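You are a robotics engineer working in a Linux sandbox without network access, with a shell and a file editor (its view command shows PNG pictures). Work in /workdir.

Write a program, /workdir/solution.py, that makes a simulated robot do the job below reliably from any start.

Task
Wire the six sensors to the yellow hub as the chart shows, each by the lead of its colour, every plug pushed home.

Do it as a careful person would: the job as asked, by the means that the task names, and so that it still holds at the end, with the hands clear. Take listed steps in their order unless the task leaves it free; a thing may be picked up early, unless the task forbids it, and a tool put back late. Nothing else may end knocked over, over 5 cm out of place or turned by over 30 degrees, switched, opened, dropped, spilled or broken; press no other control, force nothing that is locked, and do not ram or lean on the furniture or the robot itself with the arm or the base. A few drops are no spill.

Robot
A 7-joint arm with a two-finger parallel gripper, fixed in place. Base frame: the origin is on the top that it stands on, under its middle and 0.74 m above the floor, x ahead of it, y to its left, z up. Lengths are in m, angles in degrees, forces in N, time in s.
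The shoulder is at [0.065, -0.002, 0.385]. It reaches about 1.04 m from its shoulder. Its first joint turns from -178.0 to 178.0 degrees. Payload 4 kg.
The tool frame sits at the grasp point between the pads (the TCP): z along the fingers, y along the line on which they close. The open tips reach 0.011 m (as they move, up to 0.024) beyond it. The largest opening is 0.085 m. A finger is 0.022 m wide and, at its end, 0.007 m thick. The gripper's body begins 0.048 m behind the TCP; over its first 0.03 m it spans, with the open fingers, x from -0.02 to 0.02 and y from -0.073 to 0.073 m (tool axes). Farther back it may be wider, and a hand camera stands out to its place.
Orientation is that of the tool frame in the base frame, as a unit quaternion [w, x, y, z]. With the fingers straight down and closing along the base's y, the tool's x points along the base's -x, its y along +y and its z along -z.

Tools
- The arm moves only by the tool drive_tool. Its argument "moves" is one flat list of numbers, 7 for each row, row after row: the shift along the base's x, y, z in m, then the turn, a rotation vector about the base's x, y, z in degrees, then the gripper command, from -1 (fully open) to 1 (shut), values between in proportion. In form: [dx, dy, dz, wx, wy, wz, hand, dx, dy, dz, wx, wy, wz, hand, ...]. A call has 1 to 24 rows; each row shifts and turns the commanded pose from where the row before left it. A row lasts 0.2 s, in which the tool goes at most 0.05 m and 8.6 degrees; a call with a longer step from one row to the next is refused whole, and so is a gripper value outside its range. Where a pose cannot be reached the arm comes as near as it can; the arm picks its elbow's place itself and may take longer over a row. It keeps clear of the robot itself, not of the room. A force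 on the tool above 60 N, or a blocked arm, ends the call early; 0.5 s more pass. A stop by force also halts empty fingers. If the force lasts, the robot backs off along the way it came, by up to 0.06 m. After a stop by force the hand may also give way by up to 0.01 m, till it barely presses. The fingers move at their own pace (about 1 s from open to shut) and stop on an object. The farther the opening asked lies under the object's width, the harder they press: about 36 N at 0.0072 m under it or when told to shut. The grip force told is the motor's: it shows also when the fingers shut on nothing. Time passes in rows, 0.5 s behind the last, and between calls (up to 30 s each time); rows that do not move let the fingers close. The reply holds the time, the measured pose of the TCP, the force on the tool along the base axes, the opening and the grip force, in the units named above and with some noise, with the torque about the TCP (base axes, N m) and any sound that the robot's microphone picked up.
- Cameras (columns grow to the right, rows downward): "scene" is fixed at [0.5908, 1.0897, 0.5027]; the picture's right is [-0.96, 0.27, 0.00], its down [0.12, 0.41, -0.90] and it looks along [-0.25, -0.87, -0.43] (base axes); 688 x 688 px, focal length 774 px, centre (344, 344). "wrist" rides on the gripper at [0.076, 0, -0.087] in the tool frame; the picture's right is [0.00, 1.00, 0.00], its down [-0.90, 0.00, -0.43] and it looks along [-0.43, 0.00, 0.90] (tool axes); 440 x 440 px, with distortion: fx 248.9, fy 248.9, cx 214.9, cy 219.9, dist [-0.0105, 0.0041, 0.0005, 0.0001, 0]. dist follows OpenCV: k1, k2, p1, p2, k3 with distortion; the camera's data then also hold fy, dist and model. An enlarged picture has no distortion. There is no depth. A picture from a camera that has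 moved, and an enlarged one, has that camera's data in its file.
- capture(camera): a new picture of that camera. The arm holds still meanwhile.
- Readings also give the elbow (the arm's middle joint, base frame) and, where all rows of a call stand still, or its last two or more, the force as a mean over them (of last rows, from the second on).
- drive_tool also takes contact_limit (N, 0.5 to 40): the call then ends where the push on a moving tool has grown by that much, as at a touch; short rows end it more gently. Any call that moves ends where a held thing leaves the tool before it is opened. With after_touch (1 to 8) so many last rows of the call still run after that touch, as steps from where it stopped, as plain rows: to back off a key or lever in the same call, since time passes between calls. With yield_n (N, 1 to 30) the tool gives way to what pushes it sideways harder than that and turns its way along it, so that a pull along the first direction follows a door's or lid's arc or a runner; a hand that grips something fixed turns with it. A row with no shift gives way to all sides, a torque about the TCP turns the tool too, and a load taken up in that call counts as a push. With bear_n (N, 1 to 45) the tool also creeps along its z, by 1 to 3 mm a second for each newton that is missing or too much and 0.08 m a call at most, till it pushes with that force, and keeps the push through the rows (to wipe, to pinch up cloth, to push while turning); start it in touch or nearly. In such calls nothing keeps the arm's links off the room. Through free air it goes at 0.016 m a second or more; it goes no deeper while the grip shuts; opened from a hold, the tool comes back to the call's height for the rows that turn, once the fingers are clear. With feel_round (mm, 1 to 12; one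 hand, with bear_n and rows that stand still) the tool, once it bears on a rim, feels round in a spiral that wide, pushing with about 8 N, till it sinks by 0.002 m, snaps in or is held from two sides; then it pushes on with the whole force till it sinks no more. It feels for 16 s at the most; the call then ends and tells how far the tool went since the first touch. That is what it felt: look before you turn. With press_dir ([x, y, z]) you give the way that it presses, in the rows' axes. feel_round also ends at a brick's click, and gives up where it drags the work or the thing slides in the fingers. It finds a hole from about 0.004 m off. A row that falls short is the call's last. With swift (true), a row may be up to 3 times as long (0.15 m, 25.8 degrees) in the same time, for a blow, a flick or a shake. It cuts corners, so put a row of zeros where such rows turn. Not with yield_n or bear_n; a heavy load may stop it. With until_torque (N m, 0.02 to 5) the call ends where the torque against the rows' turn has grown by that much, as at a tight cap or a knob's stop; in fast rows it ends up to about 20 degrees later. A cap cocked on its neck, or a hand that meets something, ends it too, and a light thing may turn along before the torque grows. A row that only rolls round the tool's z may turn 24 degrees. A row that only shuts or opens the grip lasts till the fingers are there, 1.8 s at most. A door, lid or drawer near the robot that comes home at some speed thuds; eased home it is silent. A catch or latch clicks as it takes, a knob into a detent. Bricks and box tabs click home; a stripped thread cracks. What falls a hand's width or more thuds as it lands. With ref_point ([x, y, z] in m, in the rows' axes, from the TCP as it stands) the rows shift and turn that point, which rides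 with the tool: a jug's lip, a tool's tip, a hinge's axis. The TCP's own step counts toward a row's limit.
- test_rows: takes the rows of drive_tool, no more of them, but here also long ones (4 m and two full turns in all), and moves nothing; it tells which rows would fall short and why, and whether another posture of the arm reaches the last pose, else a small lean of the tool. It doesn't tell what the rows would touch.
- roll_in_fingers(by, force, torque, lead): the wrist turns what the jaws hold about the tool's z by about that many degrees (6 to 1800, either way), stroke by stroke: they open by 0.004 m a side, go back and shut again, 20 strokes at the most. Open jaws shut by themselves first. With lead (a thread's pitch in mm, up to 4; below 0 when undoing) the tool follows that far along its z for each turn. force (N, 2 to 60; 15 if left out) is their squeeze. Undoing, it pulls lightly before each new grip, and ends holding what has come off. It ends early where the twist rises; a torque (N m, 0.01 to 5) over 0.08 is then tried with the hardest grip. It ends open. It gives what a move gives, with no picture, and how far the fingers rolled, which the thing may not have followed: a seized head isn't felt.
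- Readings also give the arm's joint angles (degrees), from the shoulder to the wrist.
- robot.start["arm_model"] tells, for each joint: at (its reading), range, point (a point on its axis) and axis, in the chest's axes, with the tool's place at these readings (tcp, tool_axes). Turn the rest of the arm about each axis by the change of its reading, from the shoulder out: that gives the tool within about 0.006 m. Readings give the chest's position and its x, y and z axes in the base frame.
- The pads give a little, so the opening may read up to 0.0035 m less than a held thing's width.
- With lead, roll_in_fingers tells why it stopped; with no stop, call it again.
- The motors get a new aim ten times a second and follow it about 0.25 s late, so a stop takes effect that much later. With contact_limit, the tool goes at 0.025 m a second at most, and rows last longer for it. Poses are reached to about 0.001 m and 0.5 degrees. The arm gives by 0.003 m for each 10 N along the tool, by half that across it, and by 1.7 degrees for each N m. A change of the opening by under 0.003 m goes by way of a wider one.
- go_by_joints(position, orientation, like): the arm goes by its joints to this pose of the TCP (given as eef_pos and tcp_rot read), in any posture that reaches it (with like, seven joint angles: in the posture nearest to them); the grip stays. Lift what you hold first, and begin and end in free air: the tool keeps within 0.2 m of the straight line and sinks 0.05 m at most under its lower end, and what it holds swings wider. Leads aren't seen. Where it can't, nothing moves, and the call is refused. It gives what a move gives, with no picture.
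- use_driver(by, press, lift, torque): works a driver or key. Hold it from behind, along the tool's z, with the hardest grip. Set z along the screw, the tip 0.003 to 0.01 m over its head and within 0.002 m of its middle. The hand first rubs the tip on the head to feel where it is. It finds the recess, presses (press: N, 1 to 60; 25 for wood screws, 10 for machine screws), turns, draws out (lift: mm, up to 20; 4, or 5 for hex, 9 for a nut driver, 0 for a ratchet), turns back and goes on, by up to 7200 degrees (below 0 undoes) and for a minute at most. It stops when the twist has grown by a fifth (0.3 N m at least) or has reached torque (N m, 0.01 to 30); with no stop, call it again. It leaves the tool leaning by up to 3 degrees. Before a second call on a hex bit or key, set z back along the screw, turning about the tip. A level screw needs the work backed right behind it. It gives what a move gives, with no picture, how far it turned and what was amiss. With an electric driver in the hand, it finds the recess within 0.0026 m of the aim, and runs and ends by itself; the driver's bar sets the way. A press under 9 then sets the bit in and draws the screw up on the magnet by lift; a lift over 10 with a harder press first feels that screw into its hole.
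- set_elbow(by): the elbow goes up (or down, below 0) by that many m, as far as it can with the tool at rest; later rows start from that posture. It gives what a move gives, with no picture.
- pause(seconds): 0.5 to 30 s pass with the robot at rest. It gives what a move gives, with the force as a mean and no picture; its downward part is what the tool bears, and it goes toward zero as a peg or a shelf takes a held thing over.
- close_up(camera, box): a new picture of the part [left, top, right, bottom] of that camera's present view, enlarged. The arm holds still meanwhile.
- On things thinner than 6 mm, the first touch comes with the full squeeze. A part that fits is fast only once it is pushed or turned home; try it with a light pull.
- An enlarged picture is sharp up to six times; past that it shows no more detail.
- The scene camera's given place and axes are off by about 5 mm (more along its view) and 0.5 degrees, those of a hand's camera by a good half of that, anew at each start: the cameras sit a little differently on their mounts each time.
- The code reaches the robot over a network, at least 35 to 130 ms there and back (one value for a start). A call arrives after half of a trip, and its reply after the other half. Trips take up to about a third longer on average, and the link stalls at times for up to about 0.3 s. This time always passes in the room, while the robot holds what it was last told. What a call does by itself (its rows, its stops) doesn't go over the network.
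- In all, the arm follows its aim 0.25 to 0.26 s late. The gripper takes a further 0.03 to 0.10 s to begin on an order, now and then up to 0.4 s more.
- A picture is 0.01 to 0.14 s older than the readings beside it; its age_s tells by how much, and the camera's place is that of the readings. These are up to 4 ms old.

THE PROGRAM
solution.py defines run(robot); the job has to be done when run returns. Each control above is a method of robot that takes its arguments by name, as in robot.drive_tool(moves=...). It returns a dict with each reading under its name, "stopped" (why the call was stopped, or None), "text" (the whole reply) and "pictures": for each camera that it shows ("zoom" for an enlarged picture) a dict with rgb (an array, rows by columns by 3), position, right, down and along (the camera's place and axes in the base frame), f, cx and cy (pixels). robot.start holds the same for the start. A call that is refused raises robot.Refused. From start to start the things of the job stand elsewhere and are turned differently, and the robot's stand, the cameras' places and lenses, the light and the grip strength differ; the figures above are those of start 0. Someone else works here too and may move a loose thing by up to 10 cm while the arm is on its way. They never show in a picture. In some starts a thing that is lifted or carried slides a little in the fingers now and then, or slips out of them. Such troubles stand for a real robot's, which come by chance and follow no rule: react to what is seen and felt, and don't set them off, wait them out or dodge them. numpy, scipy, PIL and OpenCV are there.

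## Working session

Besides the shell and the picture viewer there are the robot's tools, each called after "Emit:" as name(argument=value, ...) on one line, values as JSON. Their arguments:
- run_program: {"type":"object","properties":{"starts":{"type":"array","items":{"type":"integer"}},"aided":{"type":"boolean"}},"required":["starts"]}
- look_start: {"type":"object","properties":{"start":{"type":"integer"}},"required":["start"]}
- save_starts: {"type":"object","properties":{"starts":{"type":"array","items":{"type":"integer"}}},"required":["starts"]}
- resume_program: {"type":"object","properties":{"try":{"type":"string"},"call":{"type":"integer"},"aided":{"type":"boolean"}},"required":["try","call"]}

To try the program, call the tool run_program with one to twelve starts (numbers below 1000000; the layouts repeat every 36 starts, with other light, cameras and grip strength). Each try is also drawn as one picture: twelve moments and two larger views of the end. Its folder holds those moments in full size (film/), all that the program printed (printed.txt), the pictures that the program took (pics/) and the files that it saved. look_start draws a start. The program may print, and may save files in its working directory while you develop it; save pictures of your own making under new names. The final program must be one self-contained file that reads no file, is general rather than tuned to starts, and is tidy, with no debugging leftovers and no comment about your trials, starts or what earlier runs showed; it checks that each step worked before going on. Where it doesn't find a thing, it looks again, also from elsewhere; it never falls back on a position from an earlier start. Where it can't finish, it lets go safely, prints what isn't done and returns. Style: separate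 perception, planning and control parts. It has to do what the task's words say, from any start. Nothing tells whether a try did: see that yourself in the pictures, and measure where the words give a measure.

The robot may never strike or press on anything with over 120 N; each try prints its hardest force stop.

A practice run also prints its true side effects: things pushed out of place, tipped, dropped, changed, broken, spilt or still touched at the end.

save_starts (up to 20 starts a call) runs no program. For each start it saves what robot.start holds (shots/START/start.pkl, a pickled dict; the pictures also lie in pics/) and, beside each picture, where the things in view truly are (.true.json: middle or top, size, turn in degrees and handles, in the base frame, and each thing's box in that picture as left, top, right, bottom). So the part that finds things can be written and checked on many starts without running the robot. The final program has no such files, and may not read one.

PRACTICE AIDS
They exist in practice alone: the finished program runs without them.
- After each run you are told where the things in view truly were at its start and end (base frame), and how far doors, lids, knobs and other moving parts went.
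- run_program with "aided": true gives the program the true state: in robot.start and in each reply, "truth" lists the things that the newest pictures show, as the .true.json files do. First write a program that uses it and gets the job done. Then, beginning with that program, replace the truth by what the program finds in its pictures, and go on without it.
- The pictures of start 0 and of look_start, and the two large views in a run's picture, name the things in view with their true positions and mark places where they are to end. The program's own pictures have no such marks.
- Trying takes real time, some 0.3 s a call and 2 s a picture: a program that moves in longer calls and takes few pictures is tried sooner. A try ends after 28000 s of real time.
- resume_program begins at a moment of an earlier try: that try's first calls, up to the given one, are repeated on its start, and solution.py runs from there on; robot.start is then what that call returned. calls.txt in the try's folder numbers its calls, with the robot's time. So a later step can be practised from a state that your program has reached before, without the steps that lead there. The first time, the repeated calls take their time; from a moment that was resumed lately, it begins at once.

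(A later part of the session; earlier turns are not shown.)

```bash
cd /workdir; for s in 26 28 0; do echo == $s; grep -E "INSPECT|AGAIN" runs/014_start$s/log.txt | tr -s ' \n' ' ' | sed 's/INSPECT//g'; echo; done; cat runs/014_start0/printed.txt | tail -20; grep -E "^(STEP|SURVEY)|MISHAP|SHAKE" runs/014_start0/log.txt | cut -c1-190
```

```text
== 26
  D -1.3  E -1.4  F -1.2  D -1.0  E -1.0  F -0.9  4 -1.1  5 -1.2  6 -1.2  4 -1.3  5 -1.4  6 -1.4  1 -1.0  2 -1.1  3 -1.0  1 -1.3  2 -1.1  3 -1.3  A -1.0  B -1.0  C -0.3  A -1.0  B -1.1  C -0.5 
== 28
  D -1.5  E -1.5  F -1.6  D -1.5  E -1.7  F -1.5  4 -1.1  5 -1.1  6 -1.2  4 -1.4  5 -1.3  6 -1.6  1 -1.1  2 -1.2  3 -1.1  1 -1.1  2 -1.1  3 -1.2  A -0.8  B -1.1  C -1.0  A -1.0  B -1.2  C -1.0 
== 0
  D -0.9  E -1.2  F -1.1  D -1.2  E -0.8  F -1.0  4 -0.1  5 -0.8  6 -0.9  4 0.4  5 -0.8  6 -1.3  1 -1.1  2 -1.0  3 -0.9  1 -1.4  2 -1.2  3 -1.5  A 0.0  B -1.0  C -0.7  A 0.8  B -1.2  C -1.0 AGAIN A AGAIN 4  D -0.8  E -0.8  F -0.8  D -1.5  E -1.3  F -1.2  4 -0.6  5 -0.8  6 -1.3  4 -0.4  5 -0.7  6 -1.2  1 -1.1  2 -1.0  3 -1.0  1 -1.1  2 -1.1  3 -1.2  A -0.7  B -0.8  C -0.5  A 0.1  B -1.2  C -0.8 
All twelve plugs are home.
surveys 37 calls 1353 real 2356
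SURVEY 1 call 40 undone 12 
STEP rake blue plug(98.0,25.9,8.8) grip (60.3,23.5,32.9) y90.0 p0.0 r0.0 rad2.5 o0 ->  (60.3,100.7,32.9) y90.0 p0.0 r0.0 cost 10.9
SURVEY 2 call 67 undone 12 
STEP connect purple plug(-25.1,95.2,7.5) grip (-26.2,99.6,27.2) y14.1 p0.0 r-13.0 rad7.5 o22 -> 5 (-57.0,24.4,65.3) y90.0 p-0.0 r0.0 cost 10.5
SURVEY 3 call 107 undone 11 5:-0.6
STEP connect purple plug(251.4,76.6,7.5) grip (251.4,76.6,24.6) y-22.2 p0.0 r0.0 rad7.5 o27 -> C (165.0,24.4,62.1) y-90.0 p-0.0 r0.0 cost -2.6
SURVEY 4 call 161 undone 10 C:-0.7 5:-0.8
STEP connect yellow plug(199.7,138.7,7.5) grip (199.7,138.7,24.6) y5.6 p0.0 r0.0 rad7.5 o27 -> A (275.0,24.4,62.1) y-90.0 p-0.0 r0.0 cost 8.8
SURVEY 5 call 203 undone 9 A:-0.1 C:-0.4 5:-0.7
STEP shift yellow plug(-47.6,129.1,8.4) grip (206.8,120.8,34.9) y-18.0 p0.0 r0.0 rad2.5 o17 ->  (324.7,65.9,29.0) y-18.0 p0.0 r0.0 cost 6.4
  SHAKE
SURVEY 6 call 238 undone 9 A:0.9 C:-0.4 5:-0.6
STEP shift yellow plug(85.6,130.4,9.2) grip (166.3,122.3,24.0) y-4.1 p0.0 r0.0 rad2.5 o12 ->  (320.8,163.7,26.0) y55.9 p0.0 r0.0 cost 2.8
SURVEY 7 call 271 undone 9 A:1.0 C:-0.5 5:-0.7
STEP shift yellow plug(243.1,144.9,9.1) grip (326.5,175.9,24.9) y13.7 p0.0 r-6.0 rad2.5 o12 ->  (290.3,192.8,26.9) y13.7 p0.0 r-6.0 cost 3.9
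SURVEY 8 call 305 undone 9 A:0.8 C:-0.3 5:-0.4
STEP shift yellow plug(204.8,164.9,8.4) grip (296.7,191.9,24.0) y5.2 p0.0 r0.0 rad2.5 o17 ->  (332.9,175.1,26.0) y35.2 p0.0 r0.0 cost 4.8
SURVEY 9 call 336 undone 9 A:1.0 C:-0.4 5:-0.6
STEP rake yellow plug(236.9,163.1,8.4) grip (317.3,172.9,28.0) y8.6 p0.0 r0.0 rad2.5 o0 ->  (247.6,179.0,28.0) y8.6 p0.0 r0.0 cost 7.7
SURVEY 10 call 367 undone 9 A:0.8 C:-0.6 5:-0.7
STEP connect yellow plug(169.7,172.9,7.5) grip (169.7,172.9,24.6) y8.8 p0.0 r0.0 rad7.5 o27 -> 3 (19.0,24.4,62.1) y90.0 p0.0 r0.0 cost -2.0
SURVEY 11 call 411 undone 8 A:1.1 3:1.2 C:-0.4 5:-0.5
STEP connect green plug(-50.2,272.7,7.5) grip (-50.2,272.7,24.6) y-15.2 p0.0 r0.0 rad7.5 o27 -> 1 (95.0,24.4,62.1) y90.0 p0.0 r0.0 cost 11.5
SURVEY 12 call 452 undone 7 A:1.0 3:1.3 1:-1.0 C:-0.3 5:-0.4
STEP connect green plug(354.5,264.3,7.5) grip (351.3,263.7,26.9) y11.8 p-21.0 r0.0 rad7.5 o27 -> B (220.0,27.7,64.4) y-90.0 p-21.0 r0.0 cost -0.6
SURVEY 13 call 490 undone 6 A:0.5 3:0.7 B:-1.2 1:-1.2 C:-0.6 5:-0.7
STEP shift blue plug(-285.9,36.8,8.4) grip (-96.2,57.5,24.9) y15.6 p0.0 r-6.0 rad2.5 o17 ->  (-54.8,212.1,26.9) y15.6 p0.0 r-6.0 cost 11.8
SURVEY 14 call 521 undone 6 A:0.7 3:1.1 B:-1.0 1:-1.3 C:-0.4 5:-0.6
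STEP connect red plug(-113.4,101.4,7.5) grip (-112.5,101.4,25.9) y0.4 p8.0 r0.0 rad7.5 o27 -> F (-265.3,25.4,60.6) y90.0 p8.0 r32.0 cost 8.0
SURVEY 15 call 558 undone 5 A:1.2 3:1.2 B:-0.9 1:-1.0 C:-0.3 5:-0.5 F:-0.1
STEP shift red plug(50.0,101.0,8.4) grip (7.6,104.6,24.0) y-4.5 p0.0 r0.0 rad2.5 o17 ->  (-25.2,81.6,26.0) y25.5 p0.0 r0.0 cost 2.5
SURVEY 16 call 591 undone 5 A:0.8 3:0.9 B:-1.2 1:-1.2 C:-0.6 5:-0.8 F:-0.6
STEP shift red plug(21.7,89.2,7.7) grip (21.0,91.4,26.2) y-163.0 p0.0 r7.0 rad7.5 o22 ->  (-18.6,80.4,28.2) y-133.0 p0.0 r7.0 cost 2.6
SURVEY 17 call 624 undone 5 A:0.8 3:0.8 B:-1.1 1:-1.1 C:-0.5 5:-0.4 F:-0.6
STEP shift red plug(-0.5,19.7,7.5) grip (-81.2,68.8,24.9) y143.3 p0.0 r6.0 rad2.5 o12 ->  (-135.3,184.5,26.9) y83.3 p0.0 r6.0 cost 5.8
SURVEY 18 call 656 undone 5 A:1.2 3:1.2 B:-0.8 1:-1.0 C:-0.2 5:-0.5 F:-0.4
STEP shift red plug(-111.3,90.2,8.6) grip (-109.7,93.5,28.2) y108.3 p15.0 r7.0 rad7.5 o27 ->  (-106.2,53.6,30.2) y108.3 p15.0 r7.0 cost 4.3
SURVEY 19 call 688 undone 5 A:1.0 3:0.9 B:-0.9 1:-1.0 C:-0.3 5:-0.6 F:-0.4
STEP shift red plug(-102.6,50.6,8.3) grip (-114.1,116.2,24.9) y94.4 p0.0 r6.0 rad2.5 o17 ->  (-57.8,196.0,26.9) y34.4 p0.0 r6.0 cost 6.6
SURVEY 20 call 719 undone 5 A:0.6 3:0.9 B:-1.1 1:-1.2 C:-0.7 5:-1.1 F:-0.3
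STEP shift red plug(-84.7,137.0,8.0) grip (-73.2,192.3,24.0) y65.1 p0.0 r0.0 rad2.5 o17 ->  (-91.3,124.7,26.0) y65.1 p0.0 r0.0 cost 6.7
SURVEY 21 call 751 undone 5 A:0.8 3:0.9 B:-1.0 1:-1.2 C:-0.5 5:-0.9 F:-0.3
STEP rake red plug(-103.4,72.7,8.7) grip (-78.6,125.0,28.0) y43.5 p0.0 r0.0 rad2.5 o0 ->  (-87.4,224.6,28.0) y43.5 p0.0 r0.0 cost 10.2
SURVEY 22 call 780 undone 5 A:0.7 3:1.1 B:-1.1 1:-1.2 C:-0.5 5:-0.7 F:-0.3
STEP shift red plug(-100.3,154.6,7.7) grip (-93.6,193.7,24.0) y77.0 p0.0 r0.0 rad2.5 o17 ->  (-87.5,124.0,26.0) y77.0 p0.0 r0.0 cost 9.8
SURVEY 23 call 810 undone 5 A:0.7 3:1.2 B:-0.9 1:-0.9 C:-0.4 5:-0.9 F:-0.2
STEP connect red plug(-104.3,96.9,7.5) grip (-104.3,96.9,24.6) y56.5 p0.0 r0.0 rad7.5 o27 -> 4 (-19.0,24.4,62.1) y90.0 p0.0 r0.0 cost -3.0
SURVEY 24 call 848 undone 4 A:1.0 3:1.0 B:-1.0 1:-1.2 C:-0.5 5:-0.6 F:-0.3 4:0.0
STEP shift blue plug(-217.6,105.5,8.0) grip (-103.2,204.9,24.0) y-20.4 p0.0 r0.0 rad2.5 o17 ->  (51.3,246.3,26.0) y-20.4 p0.0 r0.0 cost 9.5
SURVEY 25 call 878 undone 4 A:1.1 3:1.1 B:-1.0 1:-1.0 C:-0.5 5:-0.5 F:-0.3 4:0.1
STEP shift blue plug(-118.1,230.7,8.8) grip (-116.9,226.3,27.2) y15.5 p0.0 r13.0 rad7.5 o27 ->  (-88.6,198.0,29.2) y15.5 p0.0 r13.0 cost 10.2
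SURVEY 26 call 909 undone 4 A:0.9 3:1.0 B:-1.0 1:-1.1 C:-0.4 5:-0.5 F:-0.3 4:-0.0
STEP connect blue plug(-93.3,205.6,7.5) grip (-93.3,205.6,24.6) y27.5 p0.0 r0.0 rad7.5 o27 -> E (-215.3,24.4,61.4) y90.0 p0.0 r16.0 cost 9.4
SURVEY 27 call 946 undone 3 A:1.1 3:1.1 B:-0.9 1:-1.0 C:-0.4 5:-0.5 E:-1.4 F:-0.1 4:-0.0
STEP rake blue plug(68.3,57.7,8.5) grip (68.3,36.2,39.0) y90.0 p0.0 r0.0 rad7.5 o0 ->  (68.3,76.2,39.0) y90.0 p0.0 r0.0 cost 4.7
SURVEY 28 call 972 undone 3 A:0.7 3:0.8 B:-1.2 1:-1.4 C:-0.6 5:-1.1 E:-2.0 F:-0.3 4:-0.1
STEP shift blue plug(74.2,80.0,7.7) grip (40.8,100.8,24.0) y-33.0 p0.0 r0.0 rad2.5 o17 ->  (4.5,117.7,26.0) y-3.0 p0.0 r0.0 cost 5.4
SURVEY 29 call 1004 undone 3 A:0.7 3:1.3 B:-1.0 1:-1.1 C:-0.4 5:-0.3 E:-1.3 F:0.1 4:0.1
STEP shift blue plug(36.2,98.6,8.0) grip (-32.5,157.5,24.0) y141.1 p0.0 r0.0 rad2.5 o17 ->  (-82.0,207.0,26.0) y171.1 p0.0 r0.0 cost 4.4
SURVEY 30 call 1036 undone 3 A:0.6 3:0.9 B:-0.9 1:-1.0 C:-0.4 5:-0.7 E:-1.4 F:-0.4 4:-0.1
STEP shift blue plug(-3.5,166.1,8.5) grip (-2.3,168.1,26.2) y148.2 p0.0 r7.0 rad7.5 o22 ->  (-65.7,197.7,28.2) y148.2 p0.0 r7.0 cost 3.5
SURVEY 31 call 1066 undone 3 A:1.1 3:1.2 B:-0.9 1:-1.1 C:-0.4 5:-0.6 E:-1.5 F:-0.2 4:0.0
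STEP connect blue plug(-67.7,196.9,7.5) grip (-67.7,196.9,24.6) y147.0 p0.0 r0.0 rad7.5 o27 -> 6 (-95.0,24.4,62.1) y90.0 p0.0 r0.0 cost -3.0
SURVEY 32 call 1107 undone 2 A:0.8 3:1.1 B:-1.1 1:-1.2 C:-0.6 5:-0.6 E:-1.7 6:-1.5 F:-0.4 4:-0.1
STEP connect orange plug(221.1,213.8,7.5) grip (221.1,213.8,24.6) y-2.7 p0.0 r0.0 rad7.5 o27 -> 2 (57.0,24.4,62.1) y-90.0 p-0.0 r0.0 cost 9.5
SURVEY 33 call 1147 undone 1 A:0.9 3:1.3 B:-1.0 1:-1.1 C:-0.5 5:-0.4 2:-0.5 E:-1.5 6:-1.3 F:-0.6 4:0.1
STEP shift orange plug(-194.1,272.8,7.5) grip (-25.4,191.0,24.4) y-47.7 p0.0 r0.0 rad2.5 o17 ->  (104.1,179.7,24.4) y-47.7 p0.0 r0.0 cost 1.0
SURVEY 34 call 1180 undone 1 A:0.9 3:1.4 B:-0.8 1:-1.1 C:-0.4 5:-0.5 2:-0.4 E:-1.3 6:-1.2 F:-0.1 4:0.1
STEP connect orange plug(-77.4,261.1,7.5) grip (-77.4,261.1,24.6) y7.9 p0.0 r0.0 rad7.5 o27 -> D (-162.6,24.4,61.9) y90.0 p0.0 r8.0 cost -2.9
SURVEY 35 call 1221 undone 0 A:0.6 3:1.2 B:-0.9 1:-1.0 C:-0.5 5:-0.4 D:-0.4 2:-0.5 E:-1.3 6:-1.2 F:0.1 4:-0.0
STEP reseat yellow plug(273.5,24.9,45.4) grip (268.3,24.8,61.6) y90.7 p0.0 r-18.0 rad7.5 o27 -> A (269.2,23.6,61.0) y90.0 p-2.8 r-18.0 cost -5.0
SURVEY 36 call 1289 undone 1 A:0.1 3:1.4 B:-0.9 1:-0.9 C:-0.4 5:-0.5 D:-0.1 2:-0.4 E:-1.2 6:-1.3 F:0.5 4:0.3
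STEP reseat red plug(-19.2,24.6,44.2) grip (-19.2,24.6,61.2) y90.7 p0.0 r0.0 rad7.5 o27 -> 4 (-19.0,23.6,62.0) y90.0 p-2.8 r0.0 cost -5.0
SURVEY 37 call 1320 undone 0 A:-0.2 3:1.1 B:-1.1 1:-1.3 C:-0.5 5:-0.6 D:-0.2 2:-0.6 E:-1.2 6:-1.5 F:0.4 4:-0.3
```

```bash
cd /workdir; awk '/^SURVEY 3 /,/^SURVEY 4 /' runs/014_start0/log.txt | grep -vE "close|captu" | cut -c1-230; tail -3 runs/014_start0/calls.txt
```

```text
SURVEY 3 call 107 undone 11 5:-0.6
STEP connect purple plug(251.4,76.6,7.5) grip (251.4,76.6,24.6) y-22.2 p0.0 r0.0 rad7.5 o27 -> C (165.0,24.4,62.1) y-90.0 p-0.0 r0.0 cost -2.6
  alt shift blue plug(102.8,90.9,8.5) grip (102.8,90.9,24.6) y2.4 p0.0 r0.0 rad7.5 o27 ->  (64.2,80.5,26.6) y2.4 p0.0 r0.0 cost 12.0
  alt shift blue plug(102.8,90.9,8.5) grip (61.6,89.4,24.0) y3.0 p0.0 r0.0 rad2.5 o17 ->  (23.0,79.0,24.0) y3.0 p0.0 r0.0 cost 12.3
  #108 t178 drive n20  (271.4,121.5,141.2) y-22.1 p0.0 r0.0 F[-0.5  0.6 -0.1] w27.6 j[41, 61, 2, 55, -2, 64, -16]  
  #110 t180 drive n8  (252.3,74.7,72.2) y-22.1 p0.0 r0.0 F[ 0.1 -0.7 -0.5] w27.6 j[37, 64, 1, 60, -2, 54, -12]  
  REFIND (251.4,76.6,7.5)->(252.4,76.9,9.6) dir -22->-22 tilt 0.0->3.9 fit 0.18
  TAKE (251.7,77.2,26.5) y-21.8 p-8.0 r0.0 o27
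  #112 t182 drive n2 {'contact_limit': 12.0} (250.0,75.8,48.4) y-21.8 p-8.3 r-0.1 F[-0.4  0.4  0.4] w27.6 j[39, 62, 3, 73, -1, 36, -14]  
  #113 t183 drive n1 {'contact_limit': 6} (248.6,78.0,51.0) y-22.0 p-7.9 r0.2 F[-0.2 -0.2  0.9] w27.6 j[39, 61, 3, 73, -1, 36, -13]  
  #114 t185 drive n5 {'contact_limit': 6.0} (251.3,77.1,27.7) y-21.6 p-8.1 r-0.0 F[-0.4  0.7 -0.2] w27.6 j[39, 64, 3, 72, -1, 34, -13]  
  #115 t186 drive n1 {'contact_limit': 6} (251.1,77.0,26.5) y-21.6 p-8.0 r-0.0 F[-0.2  0.5 -0.9] w27.6 j[39, 64, 3, 72, -1, 34, -13]  
  #116 t186 drive n1 {'contact_limit': 6} (252.1,77.7,27.5) y-22.1 p-8.1 r0.0 F[ 1.  -0.3  0.5] w27.6 j[39, 64, 3, 72, -1, 35, -14]  
  #117 t187 drive n1 {'contact_limit': 6} (251.0,77.3,26.4) y-22.1 p-8.0 r0.0 F[-0.3  0.3 -0.2] w27.6 j[39, 64, 3, 72, -1, 34, -14]  
  #118 t188 drive n1  (250.9,77.2,26.3) y-21.6 p-8.0 r-0.0 F[-0.  -0.3  0.2] w15.0 j[39, 64, 3, 72, -1, 34, -13]  
  CARRY
  #119 t197 drive n18 {'contact_limit': 6.0} (166.2,55.6,61.9) y-89.6 p-4.1 r-0.4 F[-0.1 -0.1 -0.4] w15.0 j[46, 58, 19, 84, -19, 40, -65]  
  PUSH home (165.0,24.7,61.8) y-90.0 p-4.1 r0.0
  HOLD was mid[-0.9  0.  16.8] tip[34.   0.  19.3] tilt4.1 fit0.18 | found mid[-0.9  0.3 17. ] tip[34.   0.1 19.6] tilt4.1 fit225.18
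  #121 t199 drive n4 {'contact_limit': 12.0} (166.5,39.5,62.5) y-89.5 p-4.1 r-0.4 F[1.1 0.2 1. ] w15.0 j[45, 58, 20, 83, -20, 41, -63]  
  #122 t200 drive n1 {'contact_limit': 6} (165.3,38.9,62.1) y-89.9 p-4.0 r0.0 F[ 0.1  0.6 -0.3] w15.0 j[45, 58, 20, 83, -20, 40, -63]  
  #123 t202 drive n6  (165.5,33.4,61.0) y-90.0 p-3.4 r0.2 F[ 0.3  9.4 -0.4] w15.0 j[43, 58, 19, 83, -21, 40, -62]  
  #124 t203 drive n5  (165.0,56.9,61.2) y-90.4 p-4.2 r0.1 F[ 0.2  0.1 -1.2] w15.0 j[47, 58, 20, 85, -21, 39, -65]  
  HOLD was mid[-0.9  0.3 17. ] tip[34.   0.1 19.6] tilt4.1 fit225.18 | found mid[-0.8  0.4 17.4] tip[34.1  0.2 19.8] tilt4.1 fit237.25
  #126 t205 drive n4 {'contact_limit': 12.0} (165.3,39.9,58.7) y-90.4 p-4.2 r0.1 F[ 0.6 -0.6 -0.5] w15.0 j[45, 58, 20, 84, -21, 39, -63]  
  #127 t205 drive n1 {'contact_limit': 6} (164.2,39.3,59.5) y-89.8 p-4.1 r0.2 F[-0.8  0.6 -0.9] w15.0 j[45, 58, 20, 84, -20, 39, -63]  
  #128 t206 drive n1 {'contact_limit': 6} (165.6,38.8,59.2) y-89.8 p-4.1 r0.2 F[-0.7 -0.1 -0.2] w15.0 j[45, 58, 20, 84, -20, 40, -63]  
  #129 t207 drive n1 {'contact_limit': 6} (165.0,39.9,59.3) y-90.3 p-4.0 r-0.6 F[-0.3 -0.  -0.5] w15.0 j[45, 58, 20, 83, -20, 41, -63]  
  #130 t209 drive n6  (165.4,33.5,60.2) y-89.5 p-3.4 r0.1 F[-1.1 10.6  0.1] w15.0 j[43, 58, 19, 83, -20, 40, -62]  
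  #131 t210 drive n5  (165.6,56.2,60.7) y-89.9 p-4.1 r0.2 F[-0.1  0.4  0.2] w15.0 j[47, 58, 20, 84, -21, 39, -64]  
  HOLD was mid[-0.8  0.4 17.4] tip[34.1  0.2 19.8] tilt4.1 fit237.25 | found mid[-1.   0.3 17.5] tip[33.9  0.1 20. ] tilt4.1 fit229.49
  #133 t212 drive n4 {'contact_limit': 12.0} (165.0,38.4,66.1) y-89.9 p-4.1 r0.2 F[ 0.6  1.1 -0.3] w15.0 j[45, 57, 20, 84, -20, 40, -63]  
  #134 t213 drive n1 {'contact_limit': 6} (165.7,39.0,64.6) y-89.9 p-4.1 r0.2 F[-0.4  0.2 -0.1] w15.0 j[45, 57, 20, 84, -20, 40, -63]  
  #135 t213 drive n1 {'contact_limit': 6} (165.1,40.0,65.7) y-89.9 p-4.1 r0.2 F[-0.1 -0.1  0.4] w15.0 j[45, 57, 20, 84, -20, 40, -63]  
  #136 t214 drive n1 {'contact_limit': 6} (165.0,38.5,65.7) y-90.0 p-4.6 r-0.2 F[ 0.6 -0.4 -0.6] w15.0 j[45, 58, 20, 83, -20, 41, -63]  
  #137 t215 drive n1 {'contact_limit': 6} (165.2,40.1,65.1) y-90.4 p-3.8 r-0.2 F[ 0.6 -0.1 -0.2] w15.0 j[45, 58, 20, 83, -20, 41, -63]  
  #138 t216 drive n1 {'contact_limit': 6} (164.7,39.2,65.2) y-89.9 p-4.2 r0.3 F[ 0.1  0.2 -0.2] w15.0 j[45, 57, 20, 84, -20, 40, -63]  
  #139 t217 drive n6  (165.1,28.8,65.9) y-89.7 p-4.0 r-0.3 F[-2.3  6.3  3.2] w15.0 j[44, 58, 20, 83, -20, 41, -62]  
  #140 t219 drive n7  (165.2,23.3,65.8) y-89.8 p-3.5 r-0.4 F[-3.1 13.8  5.4] w15.0 j[43, 58, 20, 82, -20, 42, -61] snap 
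  #141 t220 drive n2  (165.3,23.6,65.5) y-90.1 p-4.2 r-0.2 F[-0.4  1.6  1.3] w15.0 j[43, 58, 20, 83, -20, 41, -62]  
  #142 t221 drive n1  (165.1,23.6,64.2) y-90.1 p-4.2 r-0.2 F[-0.3  0.2  0.5] w23.2 j[43, 58, 20, 83, -20, 41, -62]  
  HOME C 
  WITHDRAW
  #143 t223 drive n1 {'contact_limit': 6.0} (165.1,26.2,103.8) y-90.1 p-4.2 r-0.2 F[-0.2 -0.9 -0.4] w23.2 j[44, 54, 21, 83, -19, 45, -63]  
  #144 t230 drive n4 {'contact_limit': 5} (166.3,26.5,262.2) y-90.1 p-4.3 r-0.2 F[ 0.1 -1.   0.4] w45.3 j[46, 41, 25, 75, -13, 65, -66]  
  #145 t236 drive n24  (-145.3,46.9,351.1) y89.9 p-18.7 r-4.0 F[ 0.1 -0.8  0.1] w85.4 j[-13, 5, -13, 115, -15, 70, 142]  
  #146 t236 drive n1  (-144.9,47.2,350.8) y89.8 p-18.8 r-3.8 F[ 0.1 -0.1  0.4] w85.4 j[-13, 5, -13, 115, -15, 70, 142]  
  #150 t239 drive n7  (115.0,40.9,349.8) y90.3 p-19.7 r3.0 F[-0.8 -0.4  0. ] w85.4 j[11, 38, -16, 66, -7, 85, 110]  
  #154 t241 drive n5  (116.3,181.4,352.7) y90.2 p3.1 r3.1 F[ 0.6 -0.3  0.5] w85.4 j[40, 30, -13, 76, 9, 77, 81]  
  #158 t243 drive n7  (-146.1,195.1,375.4) y90.2 p4.8 r-3.8 F[-0.9 -0.8 -0.2] w85.4 j[37, -10, -17, 121, 2, 65, 79]  
SURVEY 4 call 161 undone 10 C:-0.7 5:-0.8
1351 2067.3 s close_up
1352 2067.6 s close_up
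1353 2069.7 s drive_tool
```

```bash
cd /workdir; dev/brief.sh 013; cat dev/brief.sh
```

```text
13:  bE b6 p5 pC o2 oD s:r rF s:r gB s:g k:r r4 k:g s:g k:g g1 k:y y3 s:y s:y yA !p5
14:  bE b6 rF r4 yA s:y s:y k:y oD o2 k:y k:y g1 s:g gB k:y k:y s:p y3 p5 pC
16:  bE b6 r4 rF s:p pC s:p p5 yA y3 oD k:o o2 s:g gB k:g g1 !b6 !b6
17:  pC(3) s:p s:p p5 bE b6 rF k:r r4[X] s:r r4 yA s:y s:y k:y s:y s:y y3 o2 oD gB[X] g1 s:g gB
19:  bE b6 p5 pC yA k:y s:y k:y s:y s:y y3 rF s:r s:r s:r s:r[X] s:r[X] o2 s:r r4 s:o oD gB g1
20:  p5 k:p pC bE k:b b6 rF s:r r4 oD o2 yA y3 gB g1
21:  s:b p5 pC k:b bE b6 r4 k:r s:r rF yA y3 gB g1 o2 oD
22:  k:b bE b6 pC(3) p5 rF k:r k:r s:r r4[X] r4 oD o2 y3 s:y k:y k:y s:y yA gB g1
23:  k:b s:b bE b6 p5 pC rF r4 y3 yA oD o2 gB k:g k:g s:g s:g g1
24:  p5 pC rF s:r s:r s:r s:r r4 oD o2 bE k:b s:b s:b b6 yA y3 s:g gB g1
4:  p5 pC s:b b6 bE rF r4 yA y3 o2 oD gB g1
7:  bE b6 r4 rF pC s:p s:p p5 y3 s:y k:y s:y k:y oD k:y s:o k:o yA o2 g1 s:g gB
#!/bin/bash
# one line per try: the sequence of steps
for f in /workdir/runs/$1*/log.txt; do echo -n "$(basename $(dirname $f) | cut -c10-): "; awk '/^STEP/{c=substr($3,1,1); k=($2=="connect")?"":($2=="shift")?"s":($2=="rake")?"k":"!"; if(k==""||k=="!"){split($0,a,"-> "); printf " %s%s%s",k,c,substr(a[2],1,1)} else printf " %s:%s",k,c} /MISHAP in (connect|shift|rake|reseat)/{printf "[X]"} /SHAKE/{printf "[shake]"} /PUTBACK/{printf "[back]"} / pop/{printf "[pop]"} /thud/{printf "[thud]"} /left the tool/{printf "[slip]"} /HOLD/{n++} /HOME/{if(n>1)printf "(%d)",n; n=0} END{print ""}' $f; done
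```

```bash
cd /workdir; cp -r src /tmp/src_014; cat > dev/tidy.py <<'E'
import ast,sys,glob,re,collections
src=''.join(open(f).read() for f in sorted(glob.glob('/workdir/src/*.py')))
t=ast.parse(src)
top=set()
for n in t.body:
    if isinstance(n,(ast.FunctionDef,ast.ClassDef)): top.add(n.name)
    elif isinstance(n,ast.Assign):
        for x in ast.walk(n):
            if isinstance(x,ast.Name) and isinstance(x.ctx,ast.Store): top.add(x.id)
    elif isinstance(n,(ast.Import,ast.ImportFrom)):
        for a in n.names: top.add(a.asname or a.name)
loads=collections.Counter(x.id for x in ast.walk(t) if isinstance(x,ast.Name) and isinstance(x.ctx,ast.Load))
attrs=collections.Counter(x.attr for x in ast.walk(t) if isinstance(x,ast.Attribute) and isinstance(x.ctx,ast.Load))
print('unused top:',[n for n in top if not loads[n]])
for c in t.body:
    if isinstance(c,ast.ClassDef):
        for m in c.body:
            if isinstance(m,ast.FunctionDef) and not attrs[m.name] and not m.name.startswith('__'): print('unused method',c.name,m.name)
            if isinstance(m,ast.AnnAssign) and not attrs[m.target.id]: print('unused field',c.name,m.target.id)
        for x in ast.walk(c):
            if isinstance(x,ast.Attribute) and isinstance(x.ctx,ast.Store) and not attrs[x.attr]: print('unused attr',c.name,x.attr)
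for f in ast.walk(t):
    if isinstance(f,ast.FunctionDef):
        st={x.id for x in ast.walk(f) if isinstance(x,ast.Name) and isinstance(x.ctx,ast.Store)}|{a.arg for a in f.args.args}
        ld={x.id for x in ast.walk(f) if isinstance(x,ast.Name) and isinstance(x.ctx,ast.Load)}
        if st-ld-{'_','self','cls'}: print('unused local',f.name,st-ld-{'_','self','cls'})
        if st&top: print('shadows',f.name,st&top)
        if f.end_lineno-f.lineno>32: print('long',f.name,f.end_lineno-f.lineno)
for i,l in enumerate(src.split('\n'),1):
    if len(l)>120: print('line',i,len(l),l.strip()[:70])
    if l!=l.rstrip(): print('trailing',i)
E
python3 dev/tidy.py; cat build.sh
```

```text
unused top: []
unused attr View tool_position
shadows find_rail {'stats'}
unused local chart_bars {'count'}
shadows trace_cable {'run'}
shadows looking_pose {'off_axis'}
shadows socket_looks {'off_axis'}
unused local depth_map {'count'}
line 403 125 flat = cv2.warpPerspective(np.float32(view.rgb.mean(-1)), to_flat, (2 
line 534 121 return Plug(guess.colour, guess.middle + along * guess.way + sideways 
line 751 133 moment, mass = (cv2.GaussianBlur(layer, (0, 0), 1.5) for layer in (np.
line 1036 121 crowd = np.min([others.query((middles + along * ways)[:, :2])[0] for a
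line 1152 122 pose = Pose(np.zeros(3), bench.rail.yaw + 90 + 180 * flipped, np.degre
line 1168 122 return (wrist_turn(end) + bearing(end.position - SHOULDER)) - (wrist_t
line 1215 130 cost += np.clip((0.1 - place[1]) / 0.025, 0, 2.5) * (min(first, second
line 1219 127 cost += sum(np.clip((0.13 - v[np.abs(u - leg) < 0.01].min(initial=1.0)
line 1288 124 shifts = np.array([length * heading(angle) for length in (0.04, 0.07, 
line 1327 132 after, sprung_back = (bench.awkwardness(lead.colour, middles + share *
line 1329 123 + slack_cost(bench, lead, end, distance, spot, shifts) + 200 * bench.i
line 1339 122 if np.isfinite(costs[choice]) and abs(swing_between(grip.pose, goal)) 
line 1404 123 return sorted((replace(step, cost=step.cost + repeat_cost(step, tried)
line 1740 123 arm.go(arm.aim.moved(self.rail.outward * ((arm.pose.position - arm.aim
line 1791 131 slack = arm.aim.moved(0.03 * self.rail.outward).at_height(max(arm.aim.
#!/bin/bash
# build.sh [tail.py]
cd /workdir; cat src/*.py $1 > solution.py; python3 -c "import ast;ast.parse(open('solution.py').read())"
```

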